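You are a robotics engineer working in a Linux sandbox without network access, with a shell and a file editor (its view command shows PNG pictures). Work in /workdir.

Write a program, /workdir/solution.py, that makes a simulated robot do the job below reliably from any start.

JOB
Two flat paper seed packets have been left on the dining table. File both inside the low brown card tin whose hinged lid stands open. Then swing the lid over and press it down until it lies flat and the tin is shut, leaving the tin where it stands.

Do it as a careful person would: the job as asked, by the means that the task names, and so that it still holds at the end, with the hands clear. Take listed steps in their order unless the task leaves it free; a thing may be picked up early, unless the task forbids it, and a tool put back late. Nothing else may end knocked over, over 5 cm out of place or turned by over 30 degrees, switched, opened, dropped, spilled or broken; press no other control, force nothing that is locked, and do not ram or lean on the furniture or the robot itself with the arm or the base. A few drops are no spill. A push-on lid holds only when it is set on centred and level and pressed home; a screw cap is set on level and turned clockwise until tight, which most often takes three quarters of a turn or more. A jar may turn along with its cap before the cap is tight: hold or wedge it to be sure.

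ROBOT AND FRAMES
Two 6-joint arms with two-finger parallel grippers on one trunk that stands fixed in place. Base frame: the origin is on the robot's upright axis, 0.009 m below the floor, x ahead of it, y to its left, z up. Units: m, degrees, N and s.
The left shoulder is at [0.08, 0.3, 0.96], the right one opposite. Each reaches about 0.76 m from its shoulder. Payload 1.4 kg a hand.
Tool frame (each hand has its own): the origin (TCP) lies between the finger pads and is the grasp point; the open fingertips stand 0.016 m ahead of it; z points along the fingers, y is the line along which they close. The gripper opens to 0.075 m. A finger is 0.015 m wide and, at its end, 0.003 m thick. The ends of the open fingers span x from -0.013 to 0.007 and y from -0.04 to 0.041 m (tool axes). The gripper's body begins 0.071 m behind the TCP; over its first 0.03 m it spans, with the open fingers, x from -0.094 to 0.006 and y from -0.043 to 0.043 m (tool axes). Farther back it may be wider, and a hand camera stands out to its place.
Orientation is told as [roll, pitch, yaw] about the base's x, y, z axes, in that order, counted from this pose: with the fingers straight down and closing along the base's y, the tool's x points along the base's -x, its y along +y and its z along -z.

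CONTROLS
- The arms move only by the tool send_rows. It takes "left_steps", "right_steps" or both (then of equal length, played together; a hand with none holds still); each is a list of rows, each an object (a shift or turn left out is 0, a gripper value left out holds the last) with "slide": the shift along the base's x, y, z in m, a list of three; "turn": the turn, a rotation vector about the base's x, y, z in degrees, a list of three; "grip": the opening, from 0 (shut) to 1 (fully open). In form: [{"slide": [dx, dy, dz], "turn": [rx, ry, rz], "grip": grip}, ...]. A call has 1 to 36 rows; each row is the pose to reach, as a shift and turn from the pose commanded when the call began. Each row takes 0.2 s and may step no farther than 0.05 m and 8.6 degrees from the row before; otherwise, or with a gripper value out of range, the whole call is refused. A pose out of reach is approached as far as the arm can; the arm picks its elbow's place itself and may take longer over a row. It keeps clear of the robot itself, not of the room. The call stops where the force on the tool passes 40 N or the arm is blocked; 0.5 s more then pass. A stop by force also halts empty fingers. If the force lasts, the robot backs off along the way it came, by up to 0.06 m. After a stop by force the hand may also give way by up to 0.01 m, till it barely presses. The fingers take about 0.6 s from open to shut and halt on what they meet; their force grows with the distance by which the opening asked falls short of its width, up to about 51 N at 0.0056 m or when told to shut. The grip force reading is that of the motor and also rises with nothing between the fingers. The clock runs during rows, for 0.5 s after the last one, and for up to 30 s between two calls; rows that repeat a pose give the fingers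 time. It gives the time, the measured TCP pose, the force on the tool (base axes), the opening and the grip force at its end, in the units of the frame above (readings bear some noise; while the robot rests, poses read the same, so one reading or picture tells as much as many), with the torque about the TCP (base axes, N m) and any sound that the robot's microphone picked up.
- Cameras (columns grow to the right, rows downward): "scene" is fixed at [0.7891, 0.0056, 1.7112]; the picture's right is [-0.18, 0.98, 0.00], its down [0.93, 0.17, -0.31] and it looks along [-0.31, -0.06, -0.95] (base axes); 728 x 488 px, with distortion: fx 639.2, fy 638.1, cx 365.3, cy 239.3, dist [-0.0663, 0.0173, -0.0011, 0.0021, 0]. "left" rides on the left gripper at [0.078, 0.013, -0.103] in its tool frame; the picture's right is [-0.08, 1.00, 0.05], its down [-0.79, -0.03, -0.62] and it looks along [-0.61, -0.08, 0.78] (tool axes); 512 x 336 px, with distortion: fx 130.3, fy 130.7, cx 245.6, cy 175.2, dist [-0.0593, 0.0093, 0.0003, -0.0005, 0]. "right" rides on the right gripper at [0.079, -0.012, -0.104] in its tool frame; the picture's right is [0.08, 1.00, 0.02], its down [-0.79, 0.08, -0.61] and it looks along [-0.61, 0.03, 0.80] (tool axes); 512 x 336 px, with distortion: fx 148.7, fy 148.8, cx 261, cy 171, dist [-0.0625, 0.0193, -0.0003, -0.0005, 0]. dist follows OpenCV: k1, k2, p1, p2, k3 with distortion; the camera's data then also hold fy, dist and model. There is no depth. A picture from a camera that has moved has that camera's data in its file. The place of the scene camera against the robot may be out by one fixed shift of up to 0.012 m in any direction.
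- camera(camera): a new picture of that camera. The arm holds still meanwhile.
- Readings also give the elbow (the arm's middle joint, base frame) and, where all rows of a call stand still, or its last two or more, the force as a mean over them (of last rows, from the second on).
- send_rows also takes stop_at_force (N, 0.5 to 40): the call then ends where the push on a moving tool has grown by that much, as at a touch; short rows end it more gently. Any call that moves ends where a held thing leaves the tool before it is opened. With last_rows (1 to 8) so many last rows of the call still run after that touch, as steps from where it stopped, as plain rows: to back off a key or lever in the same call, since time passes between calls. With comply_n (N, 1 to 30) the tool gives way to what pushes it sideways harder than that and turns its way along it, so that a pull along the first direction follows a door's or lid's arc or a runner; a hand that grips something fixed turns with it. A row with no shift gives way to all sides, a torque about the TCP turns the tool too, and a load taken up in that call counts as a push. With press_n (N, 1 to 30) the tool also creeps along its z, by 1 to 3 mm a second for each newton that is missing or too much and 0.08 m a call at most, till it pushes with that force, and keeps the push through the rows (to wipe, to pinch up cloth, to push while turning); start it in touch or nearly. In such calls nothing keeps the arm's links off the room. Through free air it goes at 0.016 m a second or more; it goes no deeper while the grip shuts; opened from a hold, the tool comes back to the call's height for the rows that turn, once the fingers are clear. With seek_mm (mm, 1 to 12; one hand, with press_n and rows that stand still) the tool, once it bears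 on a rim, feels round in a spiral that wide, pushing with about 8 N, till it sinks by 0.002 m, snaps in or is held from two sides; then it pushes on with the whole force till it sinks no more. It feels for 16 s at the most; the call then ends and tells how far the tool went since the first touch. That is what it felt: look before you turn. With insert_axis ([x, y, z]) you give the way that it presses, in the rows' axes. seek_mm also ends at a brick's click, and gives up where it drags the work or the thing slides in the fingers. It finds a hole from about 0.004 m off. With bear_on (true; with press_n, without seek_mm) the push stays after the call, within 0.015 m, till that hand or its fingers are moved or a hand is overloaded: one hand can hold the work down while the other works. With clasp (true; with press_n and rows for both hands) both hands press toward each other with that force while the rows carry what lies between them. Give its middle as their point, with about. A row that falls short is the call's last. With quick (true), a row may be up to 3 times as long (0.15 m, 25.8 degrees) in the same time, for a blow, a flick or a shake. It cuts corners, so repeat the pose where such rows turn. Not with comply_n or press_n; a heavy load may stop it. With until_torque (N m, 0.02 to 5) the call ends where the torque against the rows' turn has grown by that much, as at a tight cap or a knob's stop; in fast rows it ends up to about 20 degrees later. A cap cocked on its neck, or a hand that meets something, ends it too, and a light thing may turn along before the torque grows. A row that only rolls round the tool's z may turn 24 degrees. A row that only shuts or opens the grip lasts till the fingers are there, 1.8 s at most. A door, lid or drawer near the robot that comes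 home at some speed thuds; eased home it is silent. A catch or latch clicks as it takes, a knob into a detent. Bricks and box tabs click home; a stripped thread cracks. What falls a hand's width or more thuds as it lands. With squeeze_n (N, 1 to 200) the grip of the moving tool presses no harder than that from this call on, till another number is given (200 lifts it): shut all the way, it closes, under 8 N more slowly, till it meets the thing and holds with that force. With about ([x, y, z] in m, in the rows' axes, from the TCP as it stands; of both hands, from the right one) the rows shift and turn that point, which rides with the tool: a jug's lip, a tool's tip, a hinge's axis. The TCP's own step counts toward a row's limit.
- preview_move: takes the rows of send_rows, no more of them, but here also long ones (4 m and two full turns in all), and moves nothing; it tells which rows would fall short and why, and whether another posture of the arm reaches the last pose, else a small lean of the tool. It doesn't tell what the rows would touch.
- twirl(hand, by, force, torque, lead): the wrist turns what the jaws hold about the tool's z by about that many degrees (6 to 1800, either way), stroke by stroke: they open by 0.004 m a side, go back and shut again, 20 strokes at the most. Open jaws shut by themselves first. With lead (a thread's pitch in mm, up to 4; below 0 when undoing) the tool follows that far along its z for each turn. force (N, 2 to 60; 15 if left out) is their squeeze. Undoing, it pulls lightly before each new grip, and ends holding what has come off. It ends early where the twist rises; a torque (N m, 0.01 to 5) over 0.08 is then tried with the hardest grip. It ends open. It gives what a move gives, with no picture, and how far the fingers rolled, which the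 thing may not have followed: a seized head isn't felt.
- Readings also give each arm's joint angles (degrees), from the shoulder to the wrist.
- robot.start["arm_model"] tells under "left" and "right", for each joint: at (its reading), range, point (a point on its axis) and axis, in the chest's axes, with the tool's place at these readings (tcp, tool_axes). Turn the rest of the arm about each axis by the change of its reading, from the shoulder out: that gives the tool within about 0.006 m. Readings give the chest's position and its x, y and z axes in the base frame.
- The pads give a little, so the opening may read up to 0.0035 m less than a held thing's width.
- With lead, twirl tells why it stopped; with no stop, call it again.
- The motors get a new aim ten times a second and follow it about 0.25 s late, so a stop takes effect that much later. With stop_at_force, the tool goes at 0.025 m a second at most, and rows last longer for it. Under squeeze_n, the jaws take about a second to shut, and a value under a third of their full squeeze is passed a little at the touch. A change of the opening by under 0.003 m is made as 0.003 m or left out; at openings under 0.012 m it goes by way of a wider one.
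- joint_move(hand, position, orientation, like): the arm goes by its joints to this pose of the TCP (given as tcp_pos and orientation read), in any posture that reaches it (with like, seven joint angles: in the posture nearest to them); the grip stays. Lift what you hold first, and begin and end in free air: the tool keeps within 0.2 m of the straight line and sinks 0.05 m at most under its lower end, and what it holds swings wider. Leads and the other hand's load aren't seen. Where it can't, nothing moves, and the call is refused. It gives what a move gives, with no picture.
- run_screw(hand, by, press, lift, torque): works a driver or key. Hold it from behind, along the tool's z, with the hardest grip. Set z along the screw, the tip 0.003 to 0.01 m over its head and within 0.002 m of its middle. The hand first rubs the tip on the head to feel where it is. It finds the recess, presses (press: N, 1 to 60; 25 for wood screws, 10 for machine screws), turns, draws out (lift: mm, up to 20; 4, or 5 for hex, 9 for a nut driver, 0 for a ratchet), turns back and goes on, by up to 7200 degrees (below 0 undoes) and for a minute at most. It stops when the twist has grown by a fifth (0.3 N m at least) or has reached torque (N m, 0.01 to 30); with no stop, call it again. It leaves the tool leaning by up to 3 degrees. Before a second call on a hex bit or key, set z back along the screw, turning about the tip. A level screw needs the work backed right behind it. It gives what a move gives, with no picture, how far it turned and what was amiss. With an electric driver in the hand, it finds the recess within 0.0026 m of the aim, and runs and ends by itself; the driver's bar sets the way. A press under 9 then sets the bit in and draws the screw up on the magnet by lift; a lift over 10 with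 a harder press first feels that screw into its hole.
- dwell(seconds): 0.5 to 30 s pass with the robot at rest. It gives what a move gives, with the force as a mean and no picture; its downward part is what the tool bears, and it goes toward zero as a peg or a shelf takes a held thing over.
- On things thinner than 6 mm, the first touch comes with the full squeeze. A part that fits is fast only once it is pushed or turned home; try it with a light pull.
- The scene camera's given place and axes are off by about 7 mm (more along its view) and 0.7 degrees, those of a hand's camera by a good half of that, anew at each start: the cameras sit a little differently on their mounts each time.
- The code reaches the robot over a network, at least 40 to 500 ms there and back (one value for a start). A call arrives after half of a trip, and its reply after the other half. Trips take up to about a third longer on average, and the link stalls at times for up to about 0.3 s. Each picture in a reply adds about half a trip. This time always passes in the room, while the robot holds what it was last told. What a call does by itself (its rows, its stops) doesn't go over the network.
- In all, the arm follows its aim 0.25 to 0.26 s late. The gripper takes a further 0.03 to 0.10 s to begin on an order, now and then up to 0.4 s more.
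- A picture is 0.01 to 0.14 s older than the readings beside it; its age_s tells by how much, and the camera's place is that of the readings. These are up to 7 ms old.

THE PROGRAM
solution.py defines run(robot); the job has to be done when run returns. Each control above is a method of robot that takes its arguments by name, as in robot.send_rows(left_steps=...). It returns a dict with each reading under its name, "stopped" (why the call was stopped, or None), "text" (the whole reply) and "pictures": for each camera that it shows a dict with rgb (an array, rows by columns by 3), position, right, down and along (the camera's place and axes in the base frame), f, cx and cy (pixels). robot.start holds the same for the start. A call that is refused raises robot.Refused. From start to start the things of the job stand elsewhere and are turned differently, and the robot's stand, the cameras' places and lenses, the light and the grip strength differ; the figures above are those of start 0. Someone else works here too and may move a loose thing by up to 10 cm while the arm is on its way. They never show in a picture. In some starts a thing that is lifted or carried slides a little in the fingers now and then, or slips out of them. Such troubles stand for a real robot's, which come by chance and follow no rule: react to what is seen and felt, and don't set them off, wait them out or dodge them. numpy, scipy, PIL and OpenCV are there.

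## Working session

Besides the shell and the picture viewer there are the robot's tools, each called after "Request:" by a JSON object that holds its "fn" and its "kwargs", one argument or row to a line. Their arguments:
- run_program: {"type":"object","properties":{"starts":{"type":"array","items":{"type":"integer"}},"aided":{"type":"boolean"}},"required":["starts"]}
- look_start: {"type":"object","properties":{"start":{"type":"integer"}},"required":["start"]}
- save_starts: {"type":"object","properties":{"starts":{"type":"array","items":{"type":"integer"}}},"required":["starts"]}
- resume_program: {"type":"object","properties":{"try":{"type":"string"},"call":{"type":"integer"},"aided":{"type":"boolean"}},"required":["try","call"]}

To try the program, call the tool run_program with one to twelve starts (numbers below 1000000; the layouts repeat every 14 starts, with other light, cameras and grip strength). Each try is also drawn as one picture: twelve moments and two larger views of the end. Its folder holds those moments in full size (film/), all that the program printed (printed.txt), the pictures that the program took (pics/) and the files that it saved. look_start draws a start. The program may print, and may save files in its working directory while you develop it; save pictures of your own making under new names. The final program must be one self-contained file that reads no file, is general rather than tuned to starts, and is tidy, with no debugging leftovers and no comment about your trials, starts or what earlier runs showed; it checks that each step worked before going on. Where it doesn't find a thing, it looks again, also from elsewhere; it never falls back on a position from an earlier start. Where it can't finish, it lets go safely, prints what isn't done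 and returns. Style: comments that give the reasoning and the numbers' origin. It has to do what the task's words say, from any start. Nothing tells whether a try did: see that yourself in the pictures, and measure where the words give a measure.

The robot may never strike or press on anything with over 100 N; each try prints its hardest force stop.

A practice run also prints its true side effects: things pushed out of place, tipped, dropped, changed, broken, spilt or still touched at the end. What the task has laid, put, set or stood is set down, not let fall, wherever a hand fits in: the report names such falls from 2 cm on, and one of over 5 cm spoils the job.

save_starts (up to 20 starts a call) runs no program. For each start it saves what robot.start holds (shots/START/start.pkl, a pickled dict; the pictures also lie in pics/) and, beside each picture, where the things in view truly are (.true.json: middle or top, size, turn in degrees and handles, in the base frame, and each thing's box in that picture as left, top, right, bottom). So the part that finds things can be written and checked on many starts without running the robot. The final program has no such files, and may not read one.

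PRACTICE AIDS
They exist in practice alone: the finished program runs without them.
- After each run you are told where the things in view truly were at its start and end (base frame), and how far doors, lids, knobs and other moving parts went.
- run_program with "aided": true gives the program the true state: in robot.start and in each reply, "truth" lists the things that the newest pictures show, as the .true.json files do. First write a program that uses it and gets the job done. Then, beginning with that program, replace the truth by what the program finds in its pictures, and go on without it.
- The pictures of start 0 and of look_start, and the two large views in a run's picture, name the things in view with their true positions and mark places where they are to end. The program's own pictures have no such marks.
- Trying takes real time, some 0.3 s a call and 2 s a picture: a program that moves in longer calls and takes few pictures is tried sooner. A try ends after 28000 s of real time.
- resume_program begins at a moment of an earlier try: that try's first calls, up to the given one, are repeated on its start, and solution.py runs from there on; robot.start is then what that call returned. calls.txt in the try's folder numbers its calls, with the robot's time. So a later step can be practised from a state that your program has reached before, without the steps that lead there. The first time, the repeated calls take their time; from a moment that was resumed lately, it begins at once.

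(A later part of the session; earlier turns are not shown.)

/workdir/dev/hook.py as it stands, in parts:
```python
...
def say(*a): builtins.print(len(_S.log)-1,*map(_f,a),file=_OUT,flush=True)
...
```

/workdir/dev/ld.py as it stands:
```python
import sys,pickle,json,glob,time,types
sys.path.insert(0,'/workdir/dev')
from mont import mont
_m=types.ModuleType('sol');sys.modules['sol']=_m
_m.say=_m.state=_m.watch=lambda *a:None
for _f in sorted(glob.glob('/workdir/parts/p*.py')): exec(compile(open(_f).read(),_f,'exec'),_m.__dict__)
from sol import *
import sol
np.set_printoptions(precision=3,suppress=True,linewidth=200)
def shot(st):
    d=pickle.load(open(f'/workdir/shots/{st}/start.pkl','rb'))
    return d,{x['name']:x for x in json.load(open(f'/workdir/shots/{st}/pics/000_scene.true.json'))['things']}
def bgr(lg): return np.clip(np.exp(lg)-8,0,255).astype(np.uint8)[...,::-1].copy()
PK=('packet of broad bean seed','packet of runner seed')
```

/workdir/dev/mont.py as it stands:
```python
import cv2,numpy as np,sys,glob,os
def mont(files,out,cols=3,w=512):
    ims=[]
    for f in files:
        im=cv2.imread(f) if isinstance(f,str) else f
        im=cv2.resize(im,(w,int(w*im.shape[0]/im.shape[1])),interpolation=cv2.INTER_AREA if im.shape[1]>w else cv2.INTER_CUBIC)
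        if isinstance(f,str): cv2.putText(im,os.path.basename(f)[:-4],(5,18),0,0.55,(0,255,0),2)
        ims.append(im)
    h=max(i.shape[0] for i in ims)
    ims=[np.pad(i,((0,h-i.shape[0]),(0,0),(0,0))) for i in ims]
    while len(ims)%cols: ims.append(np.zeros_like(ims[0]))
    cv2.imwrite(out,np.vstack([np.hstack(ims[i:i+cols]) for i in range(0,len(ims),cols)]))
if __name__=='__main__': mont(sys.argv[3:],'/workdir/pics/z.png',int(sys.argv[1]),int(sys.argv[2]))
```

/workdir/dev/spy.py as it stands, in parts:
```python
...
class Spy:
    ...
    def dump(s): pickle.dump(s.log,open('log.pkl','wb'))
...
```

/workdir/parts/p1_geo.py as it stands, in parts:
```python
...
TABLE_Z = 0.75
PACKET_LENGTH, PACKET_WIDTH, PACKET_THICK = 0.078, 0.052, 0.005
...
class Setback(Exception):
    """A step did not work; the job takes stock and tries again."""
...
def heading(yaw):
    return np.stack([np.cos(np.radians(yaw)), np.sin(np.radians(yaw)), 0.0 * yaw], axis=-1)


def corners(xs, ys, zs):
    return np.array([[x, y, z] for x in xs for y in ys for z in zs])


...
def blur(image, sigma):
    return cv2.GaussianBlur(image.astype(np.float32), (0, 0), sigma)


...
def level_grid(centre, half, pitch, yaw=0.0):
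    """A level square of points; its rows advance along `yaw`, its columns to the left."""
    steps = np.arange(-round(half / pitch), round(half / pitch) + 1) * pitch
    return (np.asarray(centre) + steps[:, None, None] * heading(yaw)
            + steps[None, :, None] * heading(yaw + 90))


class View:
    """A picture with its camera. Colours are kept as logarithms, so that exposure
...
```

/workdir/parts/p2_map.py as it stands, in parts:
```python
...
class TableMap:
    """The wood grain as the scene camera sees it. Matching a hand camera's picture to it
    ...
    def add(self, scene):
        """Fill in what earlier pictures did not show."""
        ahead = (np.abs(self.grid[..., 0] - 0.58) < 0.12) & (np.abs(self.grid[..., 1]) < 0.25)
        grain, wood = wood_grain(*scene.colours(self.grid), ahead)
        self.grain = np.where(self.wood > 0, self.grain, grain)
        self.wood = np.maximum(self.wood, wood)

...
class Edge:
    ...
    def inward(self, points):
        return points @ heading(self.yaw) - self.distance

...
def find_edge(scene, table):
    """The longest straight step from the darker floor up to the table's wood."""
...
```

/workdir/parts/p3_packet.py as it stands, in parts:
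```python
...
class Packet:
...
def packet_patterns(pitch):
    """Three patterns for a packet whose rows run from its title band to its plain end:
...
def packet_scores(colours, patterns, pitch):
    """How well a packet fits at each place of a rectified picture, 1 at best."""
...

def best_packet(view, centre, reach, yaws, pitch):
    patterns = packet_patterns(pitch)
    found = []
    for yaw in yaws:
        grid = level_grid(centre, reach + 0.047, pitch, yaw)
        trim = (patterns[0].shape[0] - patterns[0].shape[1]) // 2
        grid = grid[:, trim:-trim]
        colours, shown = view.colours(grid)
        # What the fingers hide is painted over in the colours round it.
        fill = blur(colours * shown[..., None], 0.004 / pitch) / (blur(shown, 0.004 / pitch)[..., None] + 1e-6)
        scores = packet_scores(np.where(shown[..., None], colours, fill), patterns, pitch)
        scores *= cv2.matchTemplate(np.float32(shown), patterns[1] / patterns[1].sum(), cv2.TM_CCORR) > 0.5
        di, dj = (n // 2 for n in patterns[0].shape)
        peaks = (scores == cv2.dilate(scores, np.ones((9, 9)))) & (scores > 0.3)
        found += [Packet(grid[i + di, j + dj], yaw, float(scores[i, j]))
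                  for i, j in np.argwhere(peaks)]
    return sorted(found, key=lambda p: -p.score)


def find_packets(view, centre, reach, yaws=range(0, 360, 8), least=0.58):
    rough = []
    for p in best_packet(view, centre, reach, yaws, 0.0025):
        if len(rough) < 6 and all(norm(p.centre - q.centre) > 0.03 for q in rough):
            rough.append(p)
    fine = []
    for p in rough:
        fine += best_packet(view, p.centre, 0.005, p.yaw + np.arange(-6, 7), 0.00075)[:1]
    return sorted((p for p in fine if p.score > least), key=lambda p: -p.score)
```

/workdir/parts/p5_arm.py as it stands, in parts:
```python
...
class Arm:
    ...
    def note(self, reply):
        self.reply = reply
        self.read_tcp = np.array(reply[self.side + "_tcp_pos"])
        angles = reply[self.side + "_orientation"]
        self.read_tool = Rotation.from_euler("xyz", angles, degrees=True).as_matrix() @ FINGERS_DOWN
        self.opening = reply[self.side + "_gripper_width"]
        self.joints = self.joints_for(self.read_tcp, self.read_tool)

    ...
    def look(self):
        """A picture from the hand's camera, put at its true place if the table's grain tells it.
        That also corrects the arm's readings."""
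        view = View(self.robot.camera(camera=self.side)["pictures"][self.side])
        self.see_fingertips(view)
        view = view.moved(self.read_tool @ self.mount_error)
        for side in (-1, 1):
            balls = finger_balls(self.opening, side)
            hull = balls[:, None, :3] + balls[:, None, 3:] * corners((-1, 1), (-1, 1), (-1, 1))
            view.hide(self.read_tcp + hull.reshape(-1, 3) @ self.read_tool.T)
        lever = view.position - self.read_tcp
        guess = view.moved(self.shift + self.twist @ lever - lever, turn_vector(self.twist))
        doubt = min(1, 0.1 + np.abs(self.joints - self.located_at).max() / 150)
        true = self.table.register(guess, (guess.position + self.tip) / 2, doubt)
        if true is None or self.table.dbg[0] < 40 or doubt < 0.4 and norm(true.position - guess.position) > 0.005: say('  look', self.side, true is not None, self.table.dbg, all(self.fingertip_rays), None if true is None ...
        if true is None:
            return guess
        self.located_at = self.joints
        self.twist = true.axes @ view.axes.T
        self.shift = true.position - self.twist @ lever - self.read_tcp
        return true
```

View /workdir/pics/z.png

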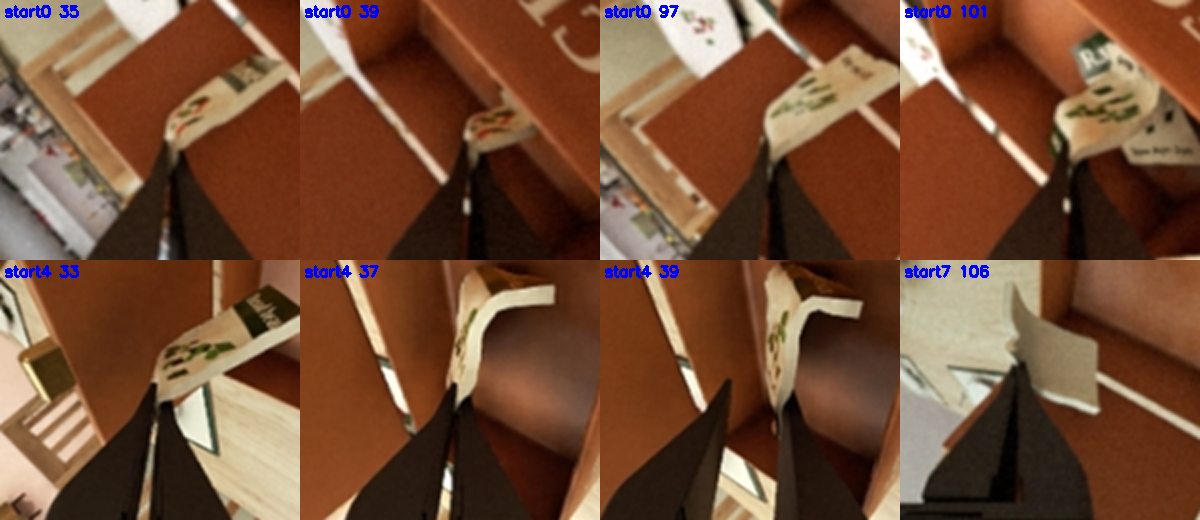

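```bash
cd /workdir && python - <<'E'
p='parts/p3_packet.py';s=open(p).read()
a=s.index('def best_packet');b=s.index('def find_packets')
s=s[:a]+'''def packet_grid(centre, yaw, margin, pitch):
    """Level points over a packet and a margin round it."""
    trim = round((PACKET_LENGTH - PACKET_WIDTH) / 2 / pitch)
    return level_grid(centre, PACKET_LENGTH / 2 + margin, pitch, yaw)[:, trim:-trim]


def best_packet(view, centre, reach, yaws, pitch):
    patterns = packet_patterns(pitch)
    di, dj = (n // 2 for n in patterns[0].shape)
    found = []
    for yaw in yaws:
        grid = packet_grid(centre, yaw, reach + 0.008, pitch)
        colours, shown = view.colours(grid)
        scores = packet_scores(colours, patterns, pitch) * shown[di:-di, dj:-dj]
        peaks = (scores == cv2.dilate(scores, np.ones((9, 9)))) & (scores > 0.3)
        found += [Packet(grid[i + di, j + dj], yaw, float(scores[i, j]))
                  for i, j in np.argwhere(peaks)]
    return sorted(found, key=lambda p: -p.score)


'''+s[b:]+'''

class Tracker:
    """Finds one packet again by its own looks, also where the fingers hide half of it."""
    PITCH, MARGIN = 0.001, 0.005

    def __init__(self, view, packet, edge):
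        self.edge = edge
        self.tones, shown = self.features(view, packet_grid(packet.centre, packet.yaw, self.MARGIN, self.PITCH))
        rim = round(self.MARGIN / self.PITCH) + 1
        paper = np.pad(np.ones_like(shown)[rim:-rim, rim:-rim], rim)
        self.parts = np.dstack([shown & paper, shown & ~paper])

    @staticmethod
    def features(view, grid):
        """Brightness shows the print; blue against red, a third as strong, tells paper from wood."""
        colours, shown = view.colours(grid)
        tones = blur(colours, 1.2) @ np.array([[1, 1, 1], [-6, 0, 6]]).T
        return np.moveaxis(tones - tones.mean(axis=(0, 1)), -1, 0), shown

    def match(self, view, centre, yaw, reach):
        """The best normalised correlation at one yaw, over the cells that both pictures show."""
        grid = packet_grid(centre, yaw, self.MARGIN + reach, self.PITCH)
        tones, shown = self.features(view, grid)
        # The wood round the packet counts only where there is still table.
        parts = np.dstack([shown, shown & (self.edge.inward(grid) > 0.003)])

        def total(now=1.0, before=1.0):
            return cv2.matchTemplate(np.float32(parts * np.expand_dims(now, -1)),
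                                     np.float32(self.parts * np.expand_dims(before, -1)), cv2.TM_CCORR)

        count, moments = np.maximum(total(), 1), 0
        for now, before in zip(tones, self.tones):
            a, b = total(now=now), total(before=before)
            moments += np.array([total(now, before) - a * b / count, total(now=now ** 2) - a * a / count,
                                 total(before=before ** 2) - b * b / count])
        scores = moments[0] / np.sqrt(np.maximum(moments[1] * moments[2], 1)) * (count > 0.35 * self.parts.sum())
        i, j = np.unravel_index(scores.argmax(), scores.shape) + np.array(self.parts.shape[:2]) // 2
        return Packet(grid[i, j], yaw, float(scores.max()))

    def find(self, view, guess, reach=0.015):
        best = guess
        for step, count in ((4, 8), (1, 3)):
            best = max((self.match(view, guess.centre, best.yaw + k * step, reach)
                        for k in range(-count, count + 1)), key=lambda p: p.score)
        say("  track", best, self.edge.inward(best.centre))  #D
        if best.score < 0.55:
            raise Setback("the packet is no longer where it was")
        return best
'''
open(p,'w').write(s)
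p='parts/p5_arm.py';s=open(p).read()
s=s.replace("corners((-1, 1), (-1, 1), (-1, 1))","corners((-1, 1), (-0.8 * side, 1.1 * side), (-1, 1))")
open(p,'w').write(s)
E
cat > dev/t_tr.py <<'E'
from ld import *
class R:
    def camera(s,camera): return s.o
def find(tr,v,g,reach):
    best=g
    for step, count in ((4, 8), (1, 3)):
        best = max((tr.match(v, g.centre, best.yaw + k * step, reach) for k in range(-count, count + 1)), key=lambda p: p.score)
    return best
for r in sys.argv[1:]:
    L=pickle.load(open(f'/workdir/runs/{r}/log.pkl','rb'));rb=R();rb.start=L[0][2];M=TableMap(View(rb.start['pictures']['scene']))
    A={s:Arm(rb,s,M) for s in ('left','right')};out=[];TR={};fs=[]
    for i,(n,k,o) in enumerate(L):
        if n=='send_rows':
            for a in A.values(): a.note(o)
        if n=='camera':
            if k['camera']=='scene':
                v=View(o['pictures']['scene']);M.add(v)
                if not TR:
                    e=find_edge(v,M)
                    for t in o['truth']:
                        if 'packet' in t['name']:
                            p=find_packets(v,np.r_[t['centre'][:2],0.755],0.03)[0];TR[t['name']]=(Tracker(v,p,e),p.centre-t['centre'])
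                continue
            a=A[k['camera']];rb.o=o;v=a.look()
            for t in o.get('truth',[]):
                if 'packet' in t['name'] and 0.026<a.opening and norm(t['centre']-a.tip)<0.12:
                    tr,off=TR[t['name']];c=t['centre']+off;c[2]=0.755;t0=time.time()
                    f=max((find(tr,v,Packet(c,y,0),0.025) for y in range(0,360,60)),key=lambda p:p.score);dt=(time.time()-t0)/6
                    out.append('%d:w%d:%.2f%s'%(i,a.opening*1000+.5,f.score,((f.centre-c)[:2]*1000).round().astype(int)))
                    fs.append(max(find(tr,v,Packet(c+0.045*heading(float(y)),f.yaw,0),0.015).score for y in (0,90,180,270)))
    print(r,*out);print('false',np.sort(fs)[-5:],dt)
E
python dev/t_tr.py 014_start0 014_start4 & python dev/t_tr.py 014_start7 014_start9; wait
```

```text
014_start0 5:w75:0.95[0 0] 7:w75:0.95[0 0] 9:w30:0.93[0 0] 13:w30:0.92[-3 -2] 15:w30:0.92[-2 -3] 19:w75:0.95[-2 -4] 23:w75:0.62[-2 -4] 25:w55:0.65[-1 -4] 49:w75:0.84[0 0] 51:w75:0.75[0 0] 53:w30:0.53[0 0] 58:w75:0.81[0 0] 60:w75:0.70[0 0] 62:w30:0.47[ -2 -25] 67:w75:0.86[0 1] 69:w75:0.86[0 1] 71:w31:0.77[0 1] 74:w30:0.64[-2 -4] 76:w30:0.72[-2 -3] 78:w30:0.71[-2 -3] 82:w75:0.89[-2 -4] 86:w75:0.57[13  4] 88:w55:0.79[-1 -5]
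false [0.469 0.488 0.508 0.613 0.625] 0.37756530443827313
014_start4 5:w75:0.87[-1  0] 7:w75:0.86[-1  0] 9:w30:0.75[-1  0] 12:w30:0.67[-1  1] 14:w30:0.75[-1  1] 18:w75:0.90[-1  1] 22:w75:0.72[1 0] 24:w55:0.80[0 1] 47:w75:0.96[0 0] 49:w75:0.96[0 0] 51:w30:0.93[0 0] 55:w30:0.65[-1  1] 61:w75:0.85[-1  1] 63:w75:0.74[0 1] 65:w30:0.52[-1  1] 70:w75:0.87[0 1] 72:w75:0.83[0 1] 74:w30:0.77[0 1] 77:w30:0.69[-1  2]
false [0.417 0.448 0.495 0.507 0.562] 0.37797677516937256
014_start7 5:w75:0.87[0 0] 7:w75:0.77[12 -2] 11:w75:0.93[ 1 -1] 13:w75:0.93[ 1 -1] 15:w30:0.90[ 1 -1] 18:w30:0.83[ 1 -1] 20:w30:0.88[ 1 -2] 24:w75:0.91[ 1 -2] 27:w75:0.94[ 1 -2] 29:w55:0.88[ 1 -1] 53:w75:0.79[ 1 -2] 55:w75:0.70[ 1 -2] 57:w31:0.55[ 1 -3] 60:w30:0.54[ 1 -2] 62:w30:0.53[ 0 -3] 66:w75:0.77[ 0 -1] 71:w55:0.75[1 1] 79:w75:0.80[ 1 -2] 81:w75:0.76[ 1 -1] 83:w30:0.74[ 1 -1] 86:w30:0.82[ 1 -1] 88:w30:0.84[0 0] 92:w75:0.89[ 1 -1] 97:w56:0.86[2 1]
false [0.437 0.443 0.611 0.632 0.675] 0.3778140942255656
014_start9 5:w75:0.97[0 0] 7:w75:0.96[0 0] 9:w30:0.94[0 0] 12:w30:0.94[0 0] 14:w30:0.94[1 0] 20:w75:0.93[1 0] 22:w75:0.90[1 0] 24:w30:0.85[ 1 -1] 27:w30:0.72[0 0] 29:w30:0.50[-32   8] 35:w75:0.94[1 0] 37:w75:0.93[1 0] 39:w30:0.93[ 2 -1] 42:w30:0.89[ 1 -1] 44:w30:0.88[ 1 -1] 48:w75:0.93[ 1 -1] 52:w75:0.61[ 2 -1] 54:w55:0.51[2 1] 78:w75:0.92[0 1] 80:w75:0.92[1 0] 82:w30:0.88[1 0] 86:w30:0.83[1 0]
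false [0.464 0.478 0.488 0.502 0.675] 0.36146263281504315
```

```bash
cd /workdir && cat > dev/t_cool.py <<'E'
from ld import *
res=[];ims=[]
for st in range(0,100,3):
    d,T=shot(st);v=View(d['pictures']['scene']);wood=np.median(v.colours(level_grid([0.55, 0, TABLE_Z], 0.2, 0.005))[0], axis=(0, 1))
    for n in PK:
        if n not in T: continue
        f=find_packets(v,np.r_[T[n]['centre'][:2],0.755],0.03)
        if not f: continue
        c=v.colours(packet_grid(f[0].centre,f[0].yaw,0.015,0.001))[0]
        paper=np.median(c[36:40,20:-20],axis=(0,1));loc=np.median(np.vstack([c[:8].reshape(-1,3),c[-8:].reshape(-1,3)]),axis=0)
        res.append([st,(paper-wood)@[-1,0,1],(paper-loc)@[-1,0,1],(paper-loc)@[-1,1,0],(paper-loc).mean(),(loc-wood)@[-1,0,1],(paper-wood)@[-1,1,0],(loc-wood)@[-1,1,0]])
    if st%9==0:
        c=blur(v.colours(level_grid([0.55,0,0.755],0.45,0.003))[0],1)-wood
        ims.append(cv2.applyColorMap(np.uint8(np.clip(c@[-1,1,0]*800+100,0,255)),cv2.COLORMAP_JET)[::-1,::-1])
res=np.array(res);print(np.percentile(res,[0,10,50,90,100],axis=0));mont(ims,'/workdir/pics/z.png',4,300)
E
python dev/t_cool.py
```

```text
[[ 0.     0.168  0.125  0.028  0.076 -0.144  0.065 -0.063]
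 [ 9.     0.194  0.16   0.073  0.169 -0.093  0.08  -0.042]
 [49.5    0.248  0.265  0.109  0.264  0.007  0.105  0.004]
 [90.     0.332  0.346  0.149  0.352  0.093  0.148  0.033]
 [99.     0.394  0.393  0.179  0.383  0.131  0.164  0.056]]
```

View /workdir/pics/z.png

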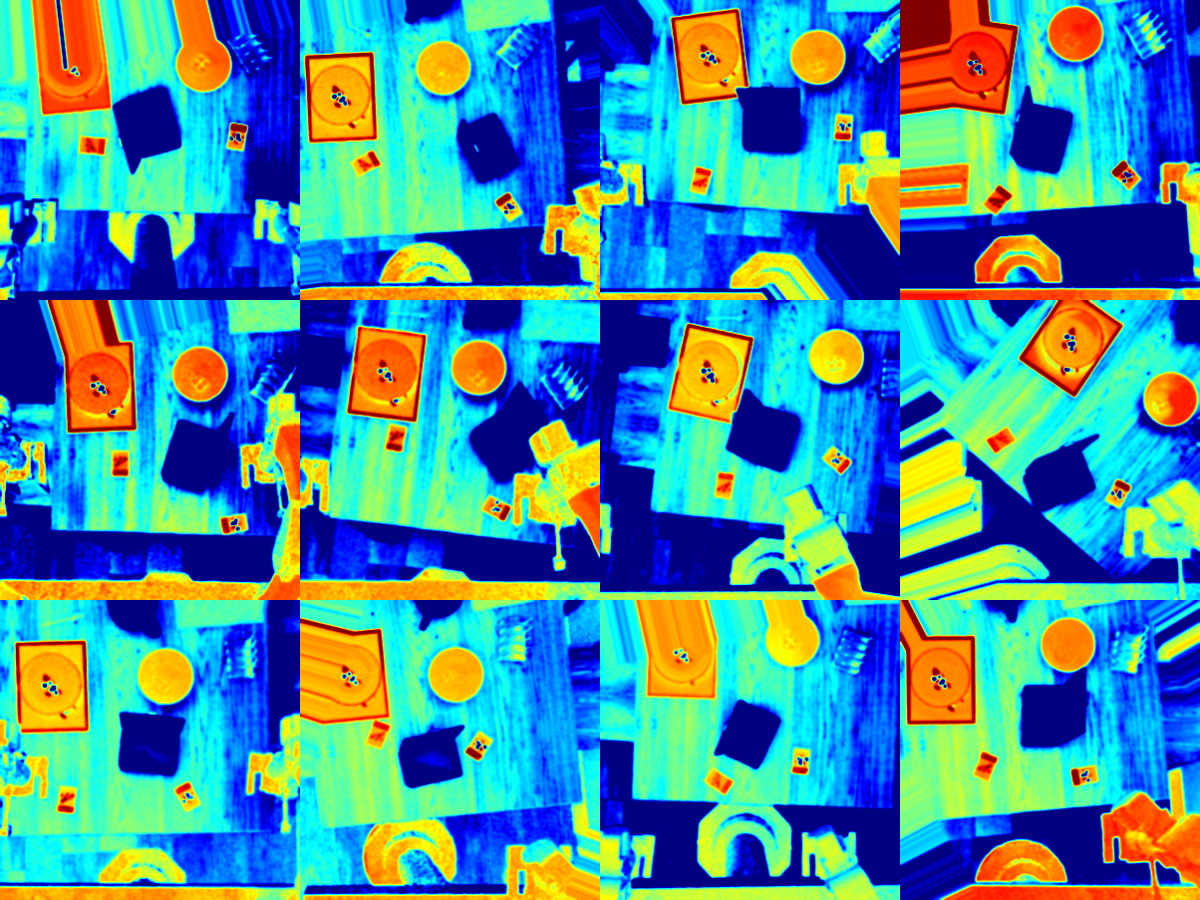

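```bash
cd /workdir && cat > dev/mk_tr.py <<'E'
from ld import *
class R:
    def camera(s,camera): return s.o
cases=[]
for r in sys.argv[1:]:
    L=pickle.load(open(f'/workdir/runs/{r}/log.pkl','rb'));rb=R();rb.start=L[0][2];M=TableMap(View(rb.start['pictures']['scene']))
    A={s:Arm(rb,s,M) for s in ('left','right')};TR={}
    for i,(n,k,o) in enumerate(L):
        if n=='send_rows':
            for a in A.values(): a.note(o)
        if n=='camera':
            if k['camera']=='scene':
                v=View(o['pictures']['scene']);M.add(v)
                if not TR:
                    e=find_edge(v,M)
                    for t in o['truth']:
                        if 'packet' in t['name']:
                            p=find_packets(v,np.r_[t['centre'][:2],0.755],0.03)[0];c=np.array(t['corners']);TR[t['name']]=(v,p,p.centre-t['centre'],c-c.mean(0))
                continue
            a=A[k['camera']];rb.o=o;v=a.look()
            for t in o.get('truth',[]):
                if 'packet' in t['name'] and 0.026<a.opening and norm(t['centre']-a.tip)<0.12:
                    sv,p,off,c0=TR[t['name']];c=t['centre']+off;c[2]=0.755
                    tr=Tracker(sv,p,e);y=max((tr.match(v,c,y,0.006) for y in range(0,360,6)),key=lambda q:q.score).yaw
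                    cases.append((r[9:]+':%d:w%d'%(i,a.opening*1000+.5),sv,p,e,v,Packet(c,y,0)))
pickle.dump(cases,open('/tmp/tr.pkl','wb'));print(len(cases))
E
python dev/mk_tr.py 014_start0 014_start4 014_start7 014_start9
cat > dev/t_tr.py <<'E'
from ld import *
cases=pickle.load(open('/tmp/tr.pkl','rb'))
def mk(er,lin,cw,hp):
    def features(view, grid):
        colours, shown = view.colours(grid)
        shown=cv2.erode(np.uint8(shown),np.ones((er,er)))>0
        c=colours-np.median(colours[shown],axis=0) if shown.any() else colours
        if lin: c=np.exp(np.minimum(c,0.6))
        tones=blur(c,1.2)@np.array([[1,1,1],cw]).T
        if hp: tones-=blur(tones*shown[...,None],hp)/(blur(shown,hp)[...,None]+1e-6)
        return np.moveaxis(tones - tones.mean(axis=(0, 1)), -1, 0), shown
    return staticmethod(features)
for cfg in eval(sys.argv[1]):
    Tracker.features=mk(*cfg);T=[];F=[]
    for n,sv,p,e,v,g in cases:
        if n=='7:7:w75': continue
        tr=Tracker(sv,p,e);f=max((tr.match(v,g.centre,g.yaw+k,0.02) for k in (-3,0,3)),key=lambda q:q.score)
        T.append((round(f.score,2),n,int(norm(f.centre-g.centre)*1000)))
        F.append(max(tr.match(v,g.centre+0.045*heading(float(y)),g.yaw+k,0.015).score for y in (0,90,180,270) for k in (-15,0,15)))
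    print(cfg,sorted(T)[:7],'wrong',[t for t in T if t[2]>7],'false',np.percentile(F,[50,90,97,100]))
E
python dev/t_tr.py "[(5,0,[-6,0,6],0),(5,1,[-6,0,6],0),(5,1,[-6,3,3],12)]" & python dev/t_tr.py "[(7,1,[-6,3,3],0),(5,1,[-6,3,3],6),(3,1,[-6,3,3],8)]"; wait
```

```text
Traceback (most recent call last):
  File "/workdir/dev/mk_tr.py", line 18, in <module>
    p=find_packets(v,np.r_[t['centre'][:2],0.755],0.03)[0];c=np.array(t['corners']);TR[t['name']]=(v,p,p.centre-t['centre'],c-c.mean(0))
                                                                      ~^^^^^^^^^^^
KeyError: 'corners'
Traceback (most recent call last):
  File "/workdir/dev/t_tr.py", line 2, in <module>
    cases=pickle.load(open('/tmp/tr.pkl','rb'))
                      ~~~~^^^^^^^^^^^^^^^^^^^^
FileNotFoundError: [Errno 2] No such file or directory: '/tmp/tr.pkl'
Traceback (most recent call last):
  File "/workdir/dev/t_tr.py", line 2, in <module>
    cases=pickle.load(open('/tmp/tr.pkl','rb'))
                      ~~~~^^^^^^^^^^^^^^^^^^^^
FileNotFoundError: [Errno 2] No such file or directory: '/tmp/tr.pkl'
```

```bash
cd /workdir && sed -i "s/c=np.array(t\['corners'\]);//; s/,c-c.mean(0))/,0)/" dev/mk_tr.py && python dev/mk_tr.py 014_start0 014_start4 014_start7 014_start9
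export OMP_NUM_THREADS=1; python dev/t_tr.py "[(5,0,[-6,0,6],0),(5,1,[-6,0,6],0),(5,1,[-6,3,3],12)]" & python dev/t_tr.py "[(7,1,[-6,3,3],0),(5,1,[-6,3,3],6),(3,1,[-6,3,3],8)]"; wait
```

```text
88
(5, 0, [-6, 0, 6], 0) [(0.47, '0:62:w30', 4), (0.47, '9:29:w30', 1), (0.5, '9:54:w55', 2), (0.52, '4:65:w30', 0), (0.53, '7:57:w31', 2), (0.54, '7:62:w30', 2), (0.55, '0:53:w30', 0)] wrong [] false [0.345 0.497 0.61  0.733]
(5, 1, [-6, 0, 6], 0) [(0.44, '9:29:w30', 1), (0.48, '4:65:w30', 0), (0.53, '0:62:w30', 4), (0.6, '4:22:w75', 4), (0.61, '7:62:w30', 2), (0.62, '0:53:w30', 0), (0.62, '7:57:w31', 2)] wrong [] false [0.357 0.477 0.591 0.738]
(5, 1, [-6, 3, 3], 12) [(0.46, '0:62:w30', 5), (0.53, '4:22:w75', 4), (0.61, '9:54:w55', 1), (0.66, '7:83:w30', 0), (0.69, '7:81:w75', 0), (0.71, '7:62:w30', 1), (0.72, '7:60:w30', 0)] wrong [] false [0.292 0.334 0.373 0.391]
(7, 1, [-6, 3, 3], 0) [(0.42, '4:22:w75', 5), (0.47, '9:29:w30', 1), (0.52, '0:62:w30', 4), (0.52, '4:65:w30', 0), (0.61, '9:54:w55', 2), (0.62, '7:62:w30', 2), (0.63, '7:57:w31', 2)] wrong [] false [0.37  0.492 0.596 0.743]
(5, 1, [-6, 3, 3], 6) [(0.42, '4:22:w75', 13), (0.47, '0:62:w30', 4), (0.59, '9:54:w55', 2), (0.68, '7:83:w30', 0), (0.7, '7:71:w55', 1), (0.7, '7:81:w75', 0), (0.73, '0:88:w55', 5)] wrong [(0.42, '4:22:w75', 13)] false [0.26  0.332 0.352 0.373]
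(3, 1, [-6, 3, 3], 8) [(0.48, '0:62:w30', 4), (0.6, '9:54:w55', 1), (0.61, '4:22:w75', 2), (0.68, '7:83:w30', 0), (0.7, '7:81:w75', 0), (0.72, '0:86:w75', 5), (0.72, '7:71:w55', 1)] wrong [] false [0.27  0.326 0.345 0.364]
```

```bash
cd /workdir && python - <<'E'
p='parts/p3_packet.py';s=open(p).read()
a=s.index('class Tracker')
s=s[:a]+'''class Tracker:
    """Finds one packet again by its own looks, also where the fingers hide half of it."""

    def __init__(self, view, packet):
        _, self.detail, self.known = self.rectify(view, packet.centre, packet.yaw, 0)

    @staticmethod
    def rectify(view, centre, yaw, reach):
        """A grid of 1 mm, the detail on it without glare and shadows, and where that is shown."""
        grid = packet_grid(centre, yaw, reach + 0.005, 0.001)
        colours, shown = view.colours(grid)
        shown = cv2.erode(np.float32(shown), np.ones((3, 3)))
        light = np.exp(np.minimum(colours - np.percentile(colours, 60, axis=(0, 1)), 0.6))
        # Brightness shows the print; the lack of red, much fainter, tells paper from wood.
        tones = blur(light, 1.2) @ np.float32([[1, 1, 1], [-6, 3, 3]]).T
        ground = blur(tones * shown[..., None], 8) / (blur(shown, 8)[..., None] + 1e-6)
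        return grid, (tones - ground) * shown[..., None], shown

    def match(self, view, centre, yaw, reach):
        """The best normalised correlation at one yaw, over the cells that both pictures show."""
        grid, detail, shown = self.rectify(view, centre, yaw, reach)
        both, now, before, count = (cv2.matchTemplate(*pair, cv2.TM_CCORR) for pair in (
            (detail, self.detail), ((detail ** 2).sum(axis=2), self.known),
            (shown, (self.detail ** 2).sum(axis=2)), (shown, self.known)))
        scores = both / np.sqrt(np.maximum(now * before, 1)) * (count > 0.35 * self.known.sum())
        i, j = np.unravel_index(scores.argmax(), scores.shape) + np.array(self.known.shape) // 2
        return Packet(grid[i, j], yaw, float(scores.max()))

    def find(self, view, guess, reach=0.015):
        best = guess
        for step, count in ((4, 8), (1, 3)):
            best = max((self.match(view, guess.centre, best.yaw + k * step, reach)
                        for k in range(-count, count + 1)), key=lambda p: p.score)
        say("  track", best, self.inward(best.centre))  #D
        if best.score < 0.42:  # wood grain and other chance likenesses reach about 0.37
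            raise Setback("the packet is no longer where it was")
        return best
'''
s=s.replace('self.inward(best.centre)','_J.edge.inward(best.centre)')
open(p,'w').write(s)
E
cat > dev/t_tr.py <<'E'
from ld import *
cases=pickle.load(open('/tmp/tr.pkl','rb'));T=[];F=[];ims=[]
for n,sv,p,e,v,g in cases:
    if n=='7:7:w75': continue
    tr=Tracker(sv,p);f=max((tr.match(v,g.centre,g.yaw+k,0.02) for k in (-6,-3,0,3,6)),key=lambda q:q.score)
    T.append((round(f.score,2),n,int(norm(f.centre-g.centre)*1000)))
    F.append(max(tr.match(v,g.centre+0.045*heading(float(y)),g.yaw+k,0.015).score for y in (0,90,180,270) for k in (-15,0,15)))
    if f.score<0.65:
        for vv,q in ((sv,p),(v,f)):
            col,sh=vv.colours(level_grid(q.centre,0.05,0.0005,q.yaw));im=bgr(col);im[~sh]=im[~sh]//2+[100,0,0];cv2.putText(im,n,(2,14),0,0.45,(255,0,0),1);ims.append(im)
print(sorted(T)[:7],'wrong',[t for t in T if t[2]>7],'false',np.percentile(F,[50,90,97,100]));mont(ims,'/workdir/pics/z.png',6,200)
E
python dev/t_tr.py
```

```text
[(0.47, '0:62:w30', 4), (0.54, '4:22:w75', 2), (0.59, '7:71:w55', 0), (0.6, '9:54:w55', 2), (0.67, '0:88:w55', 6), (0.68, '0:78:w30', 4), (0.69, '7:97:w56', 1)] wrong [] false [0.265 0.319 0.338 0.362]
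```

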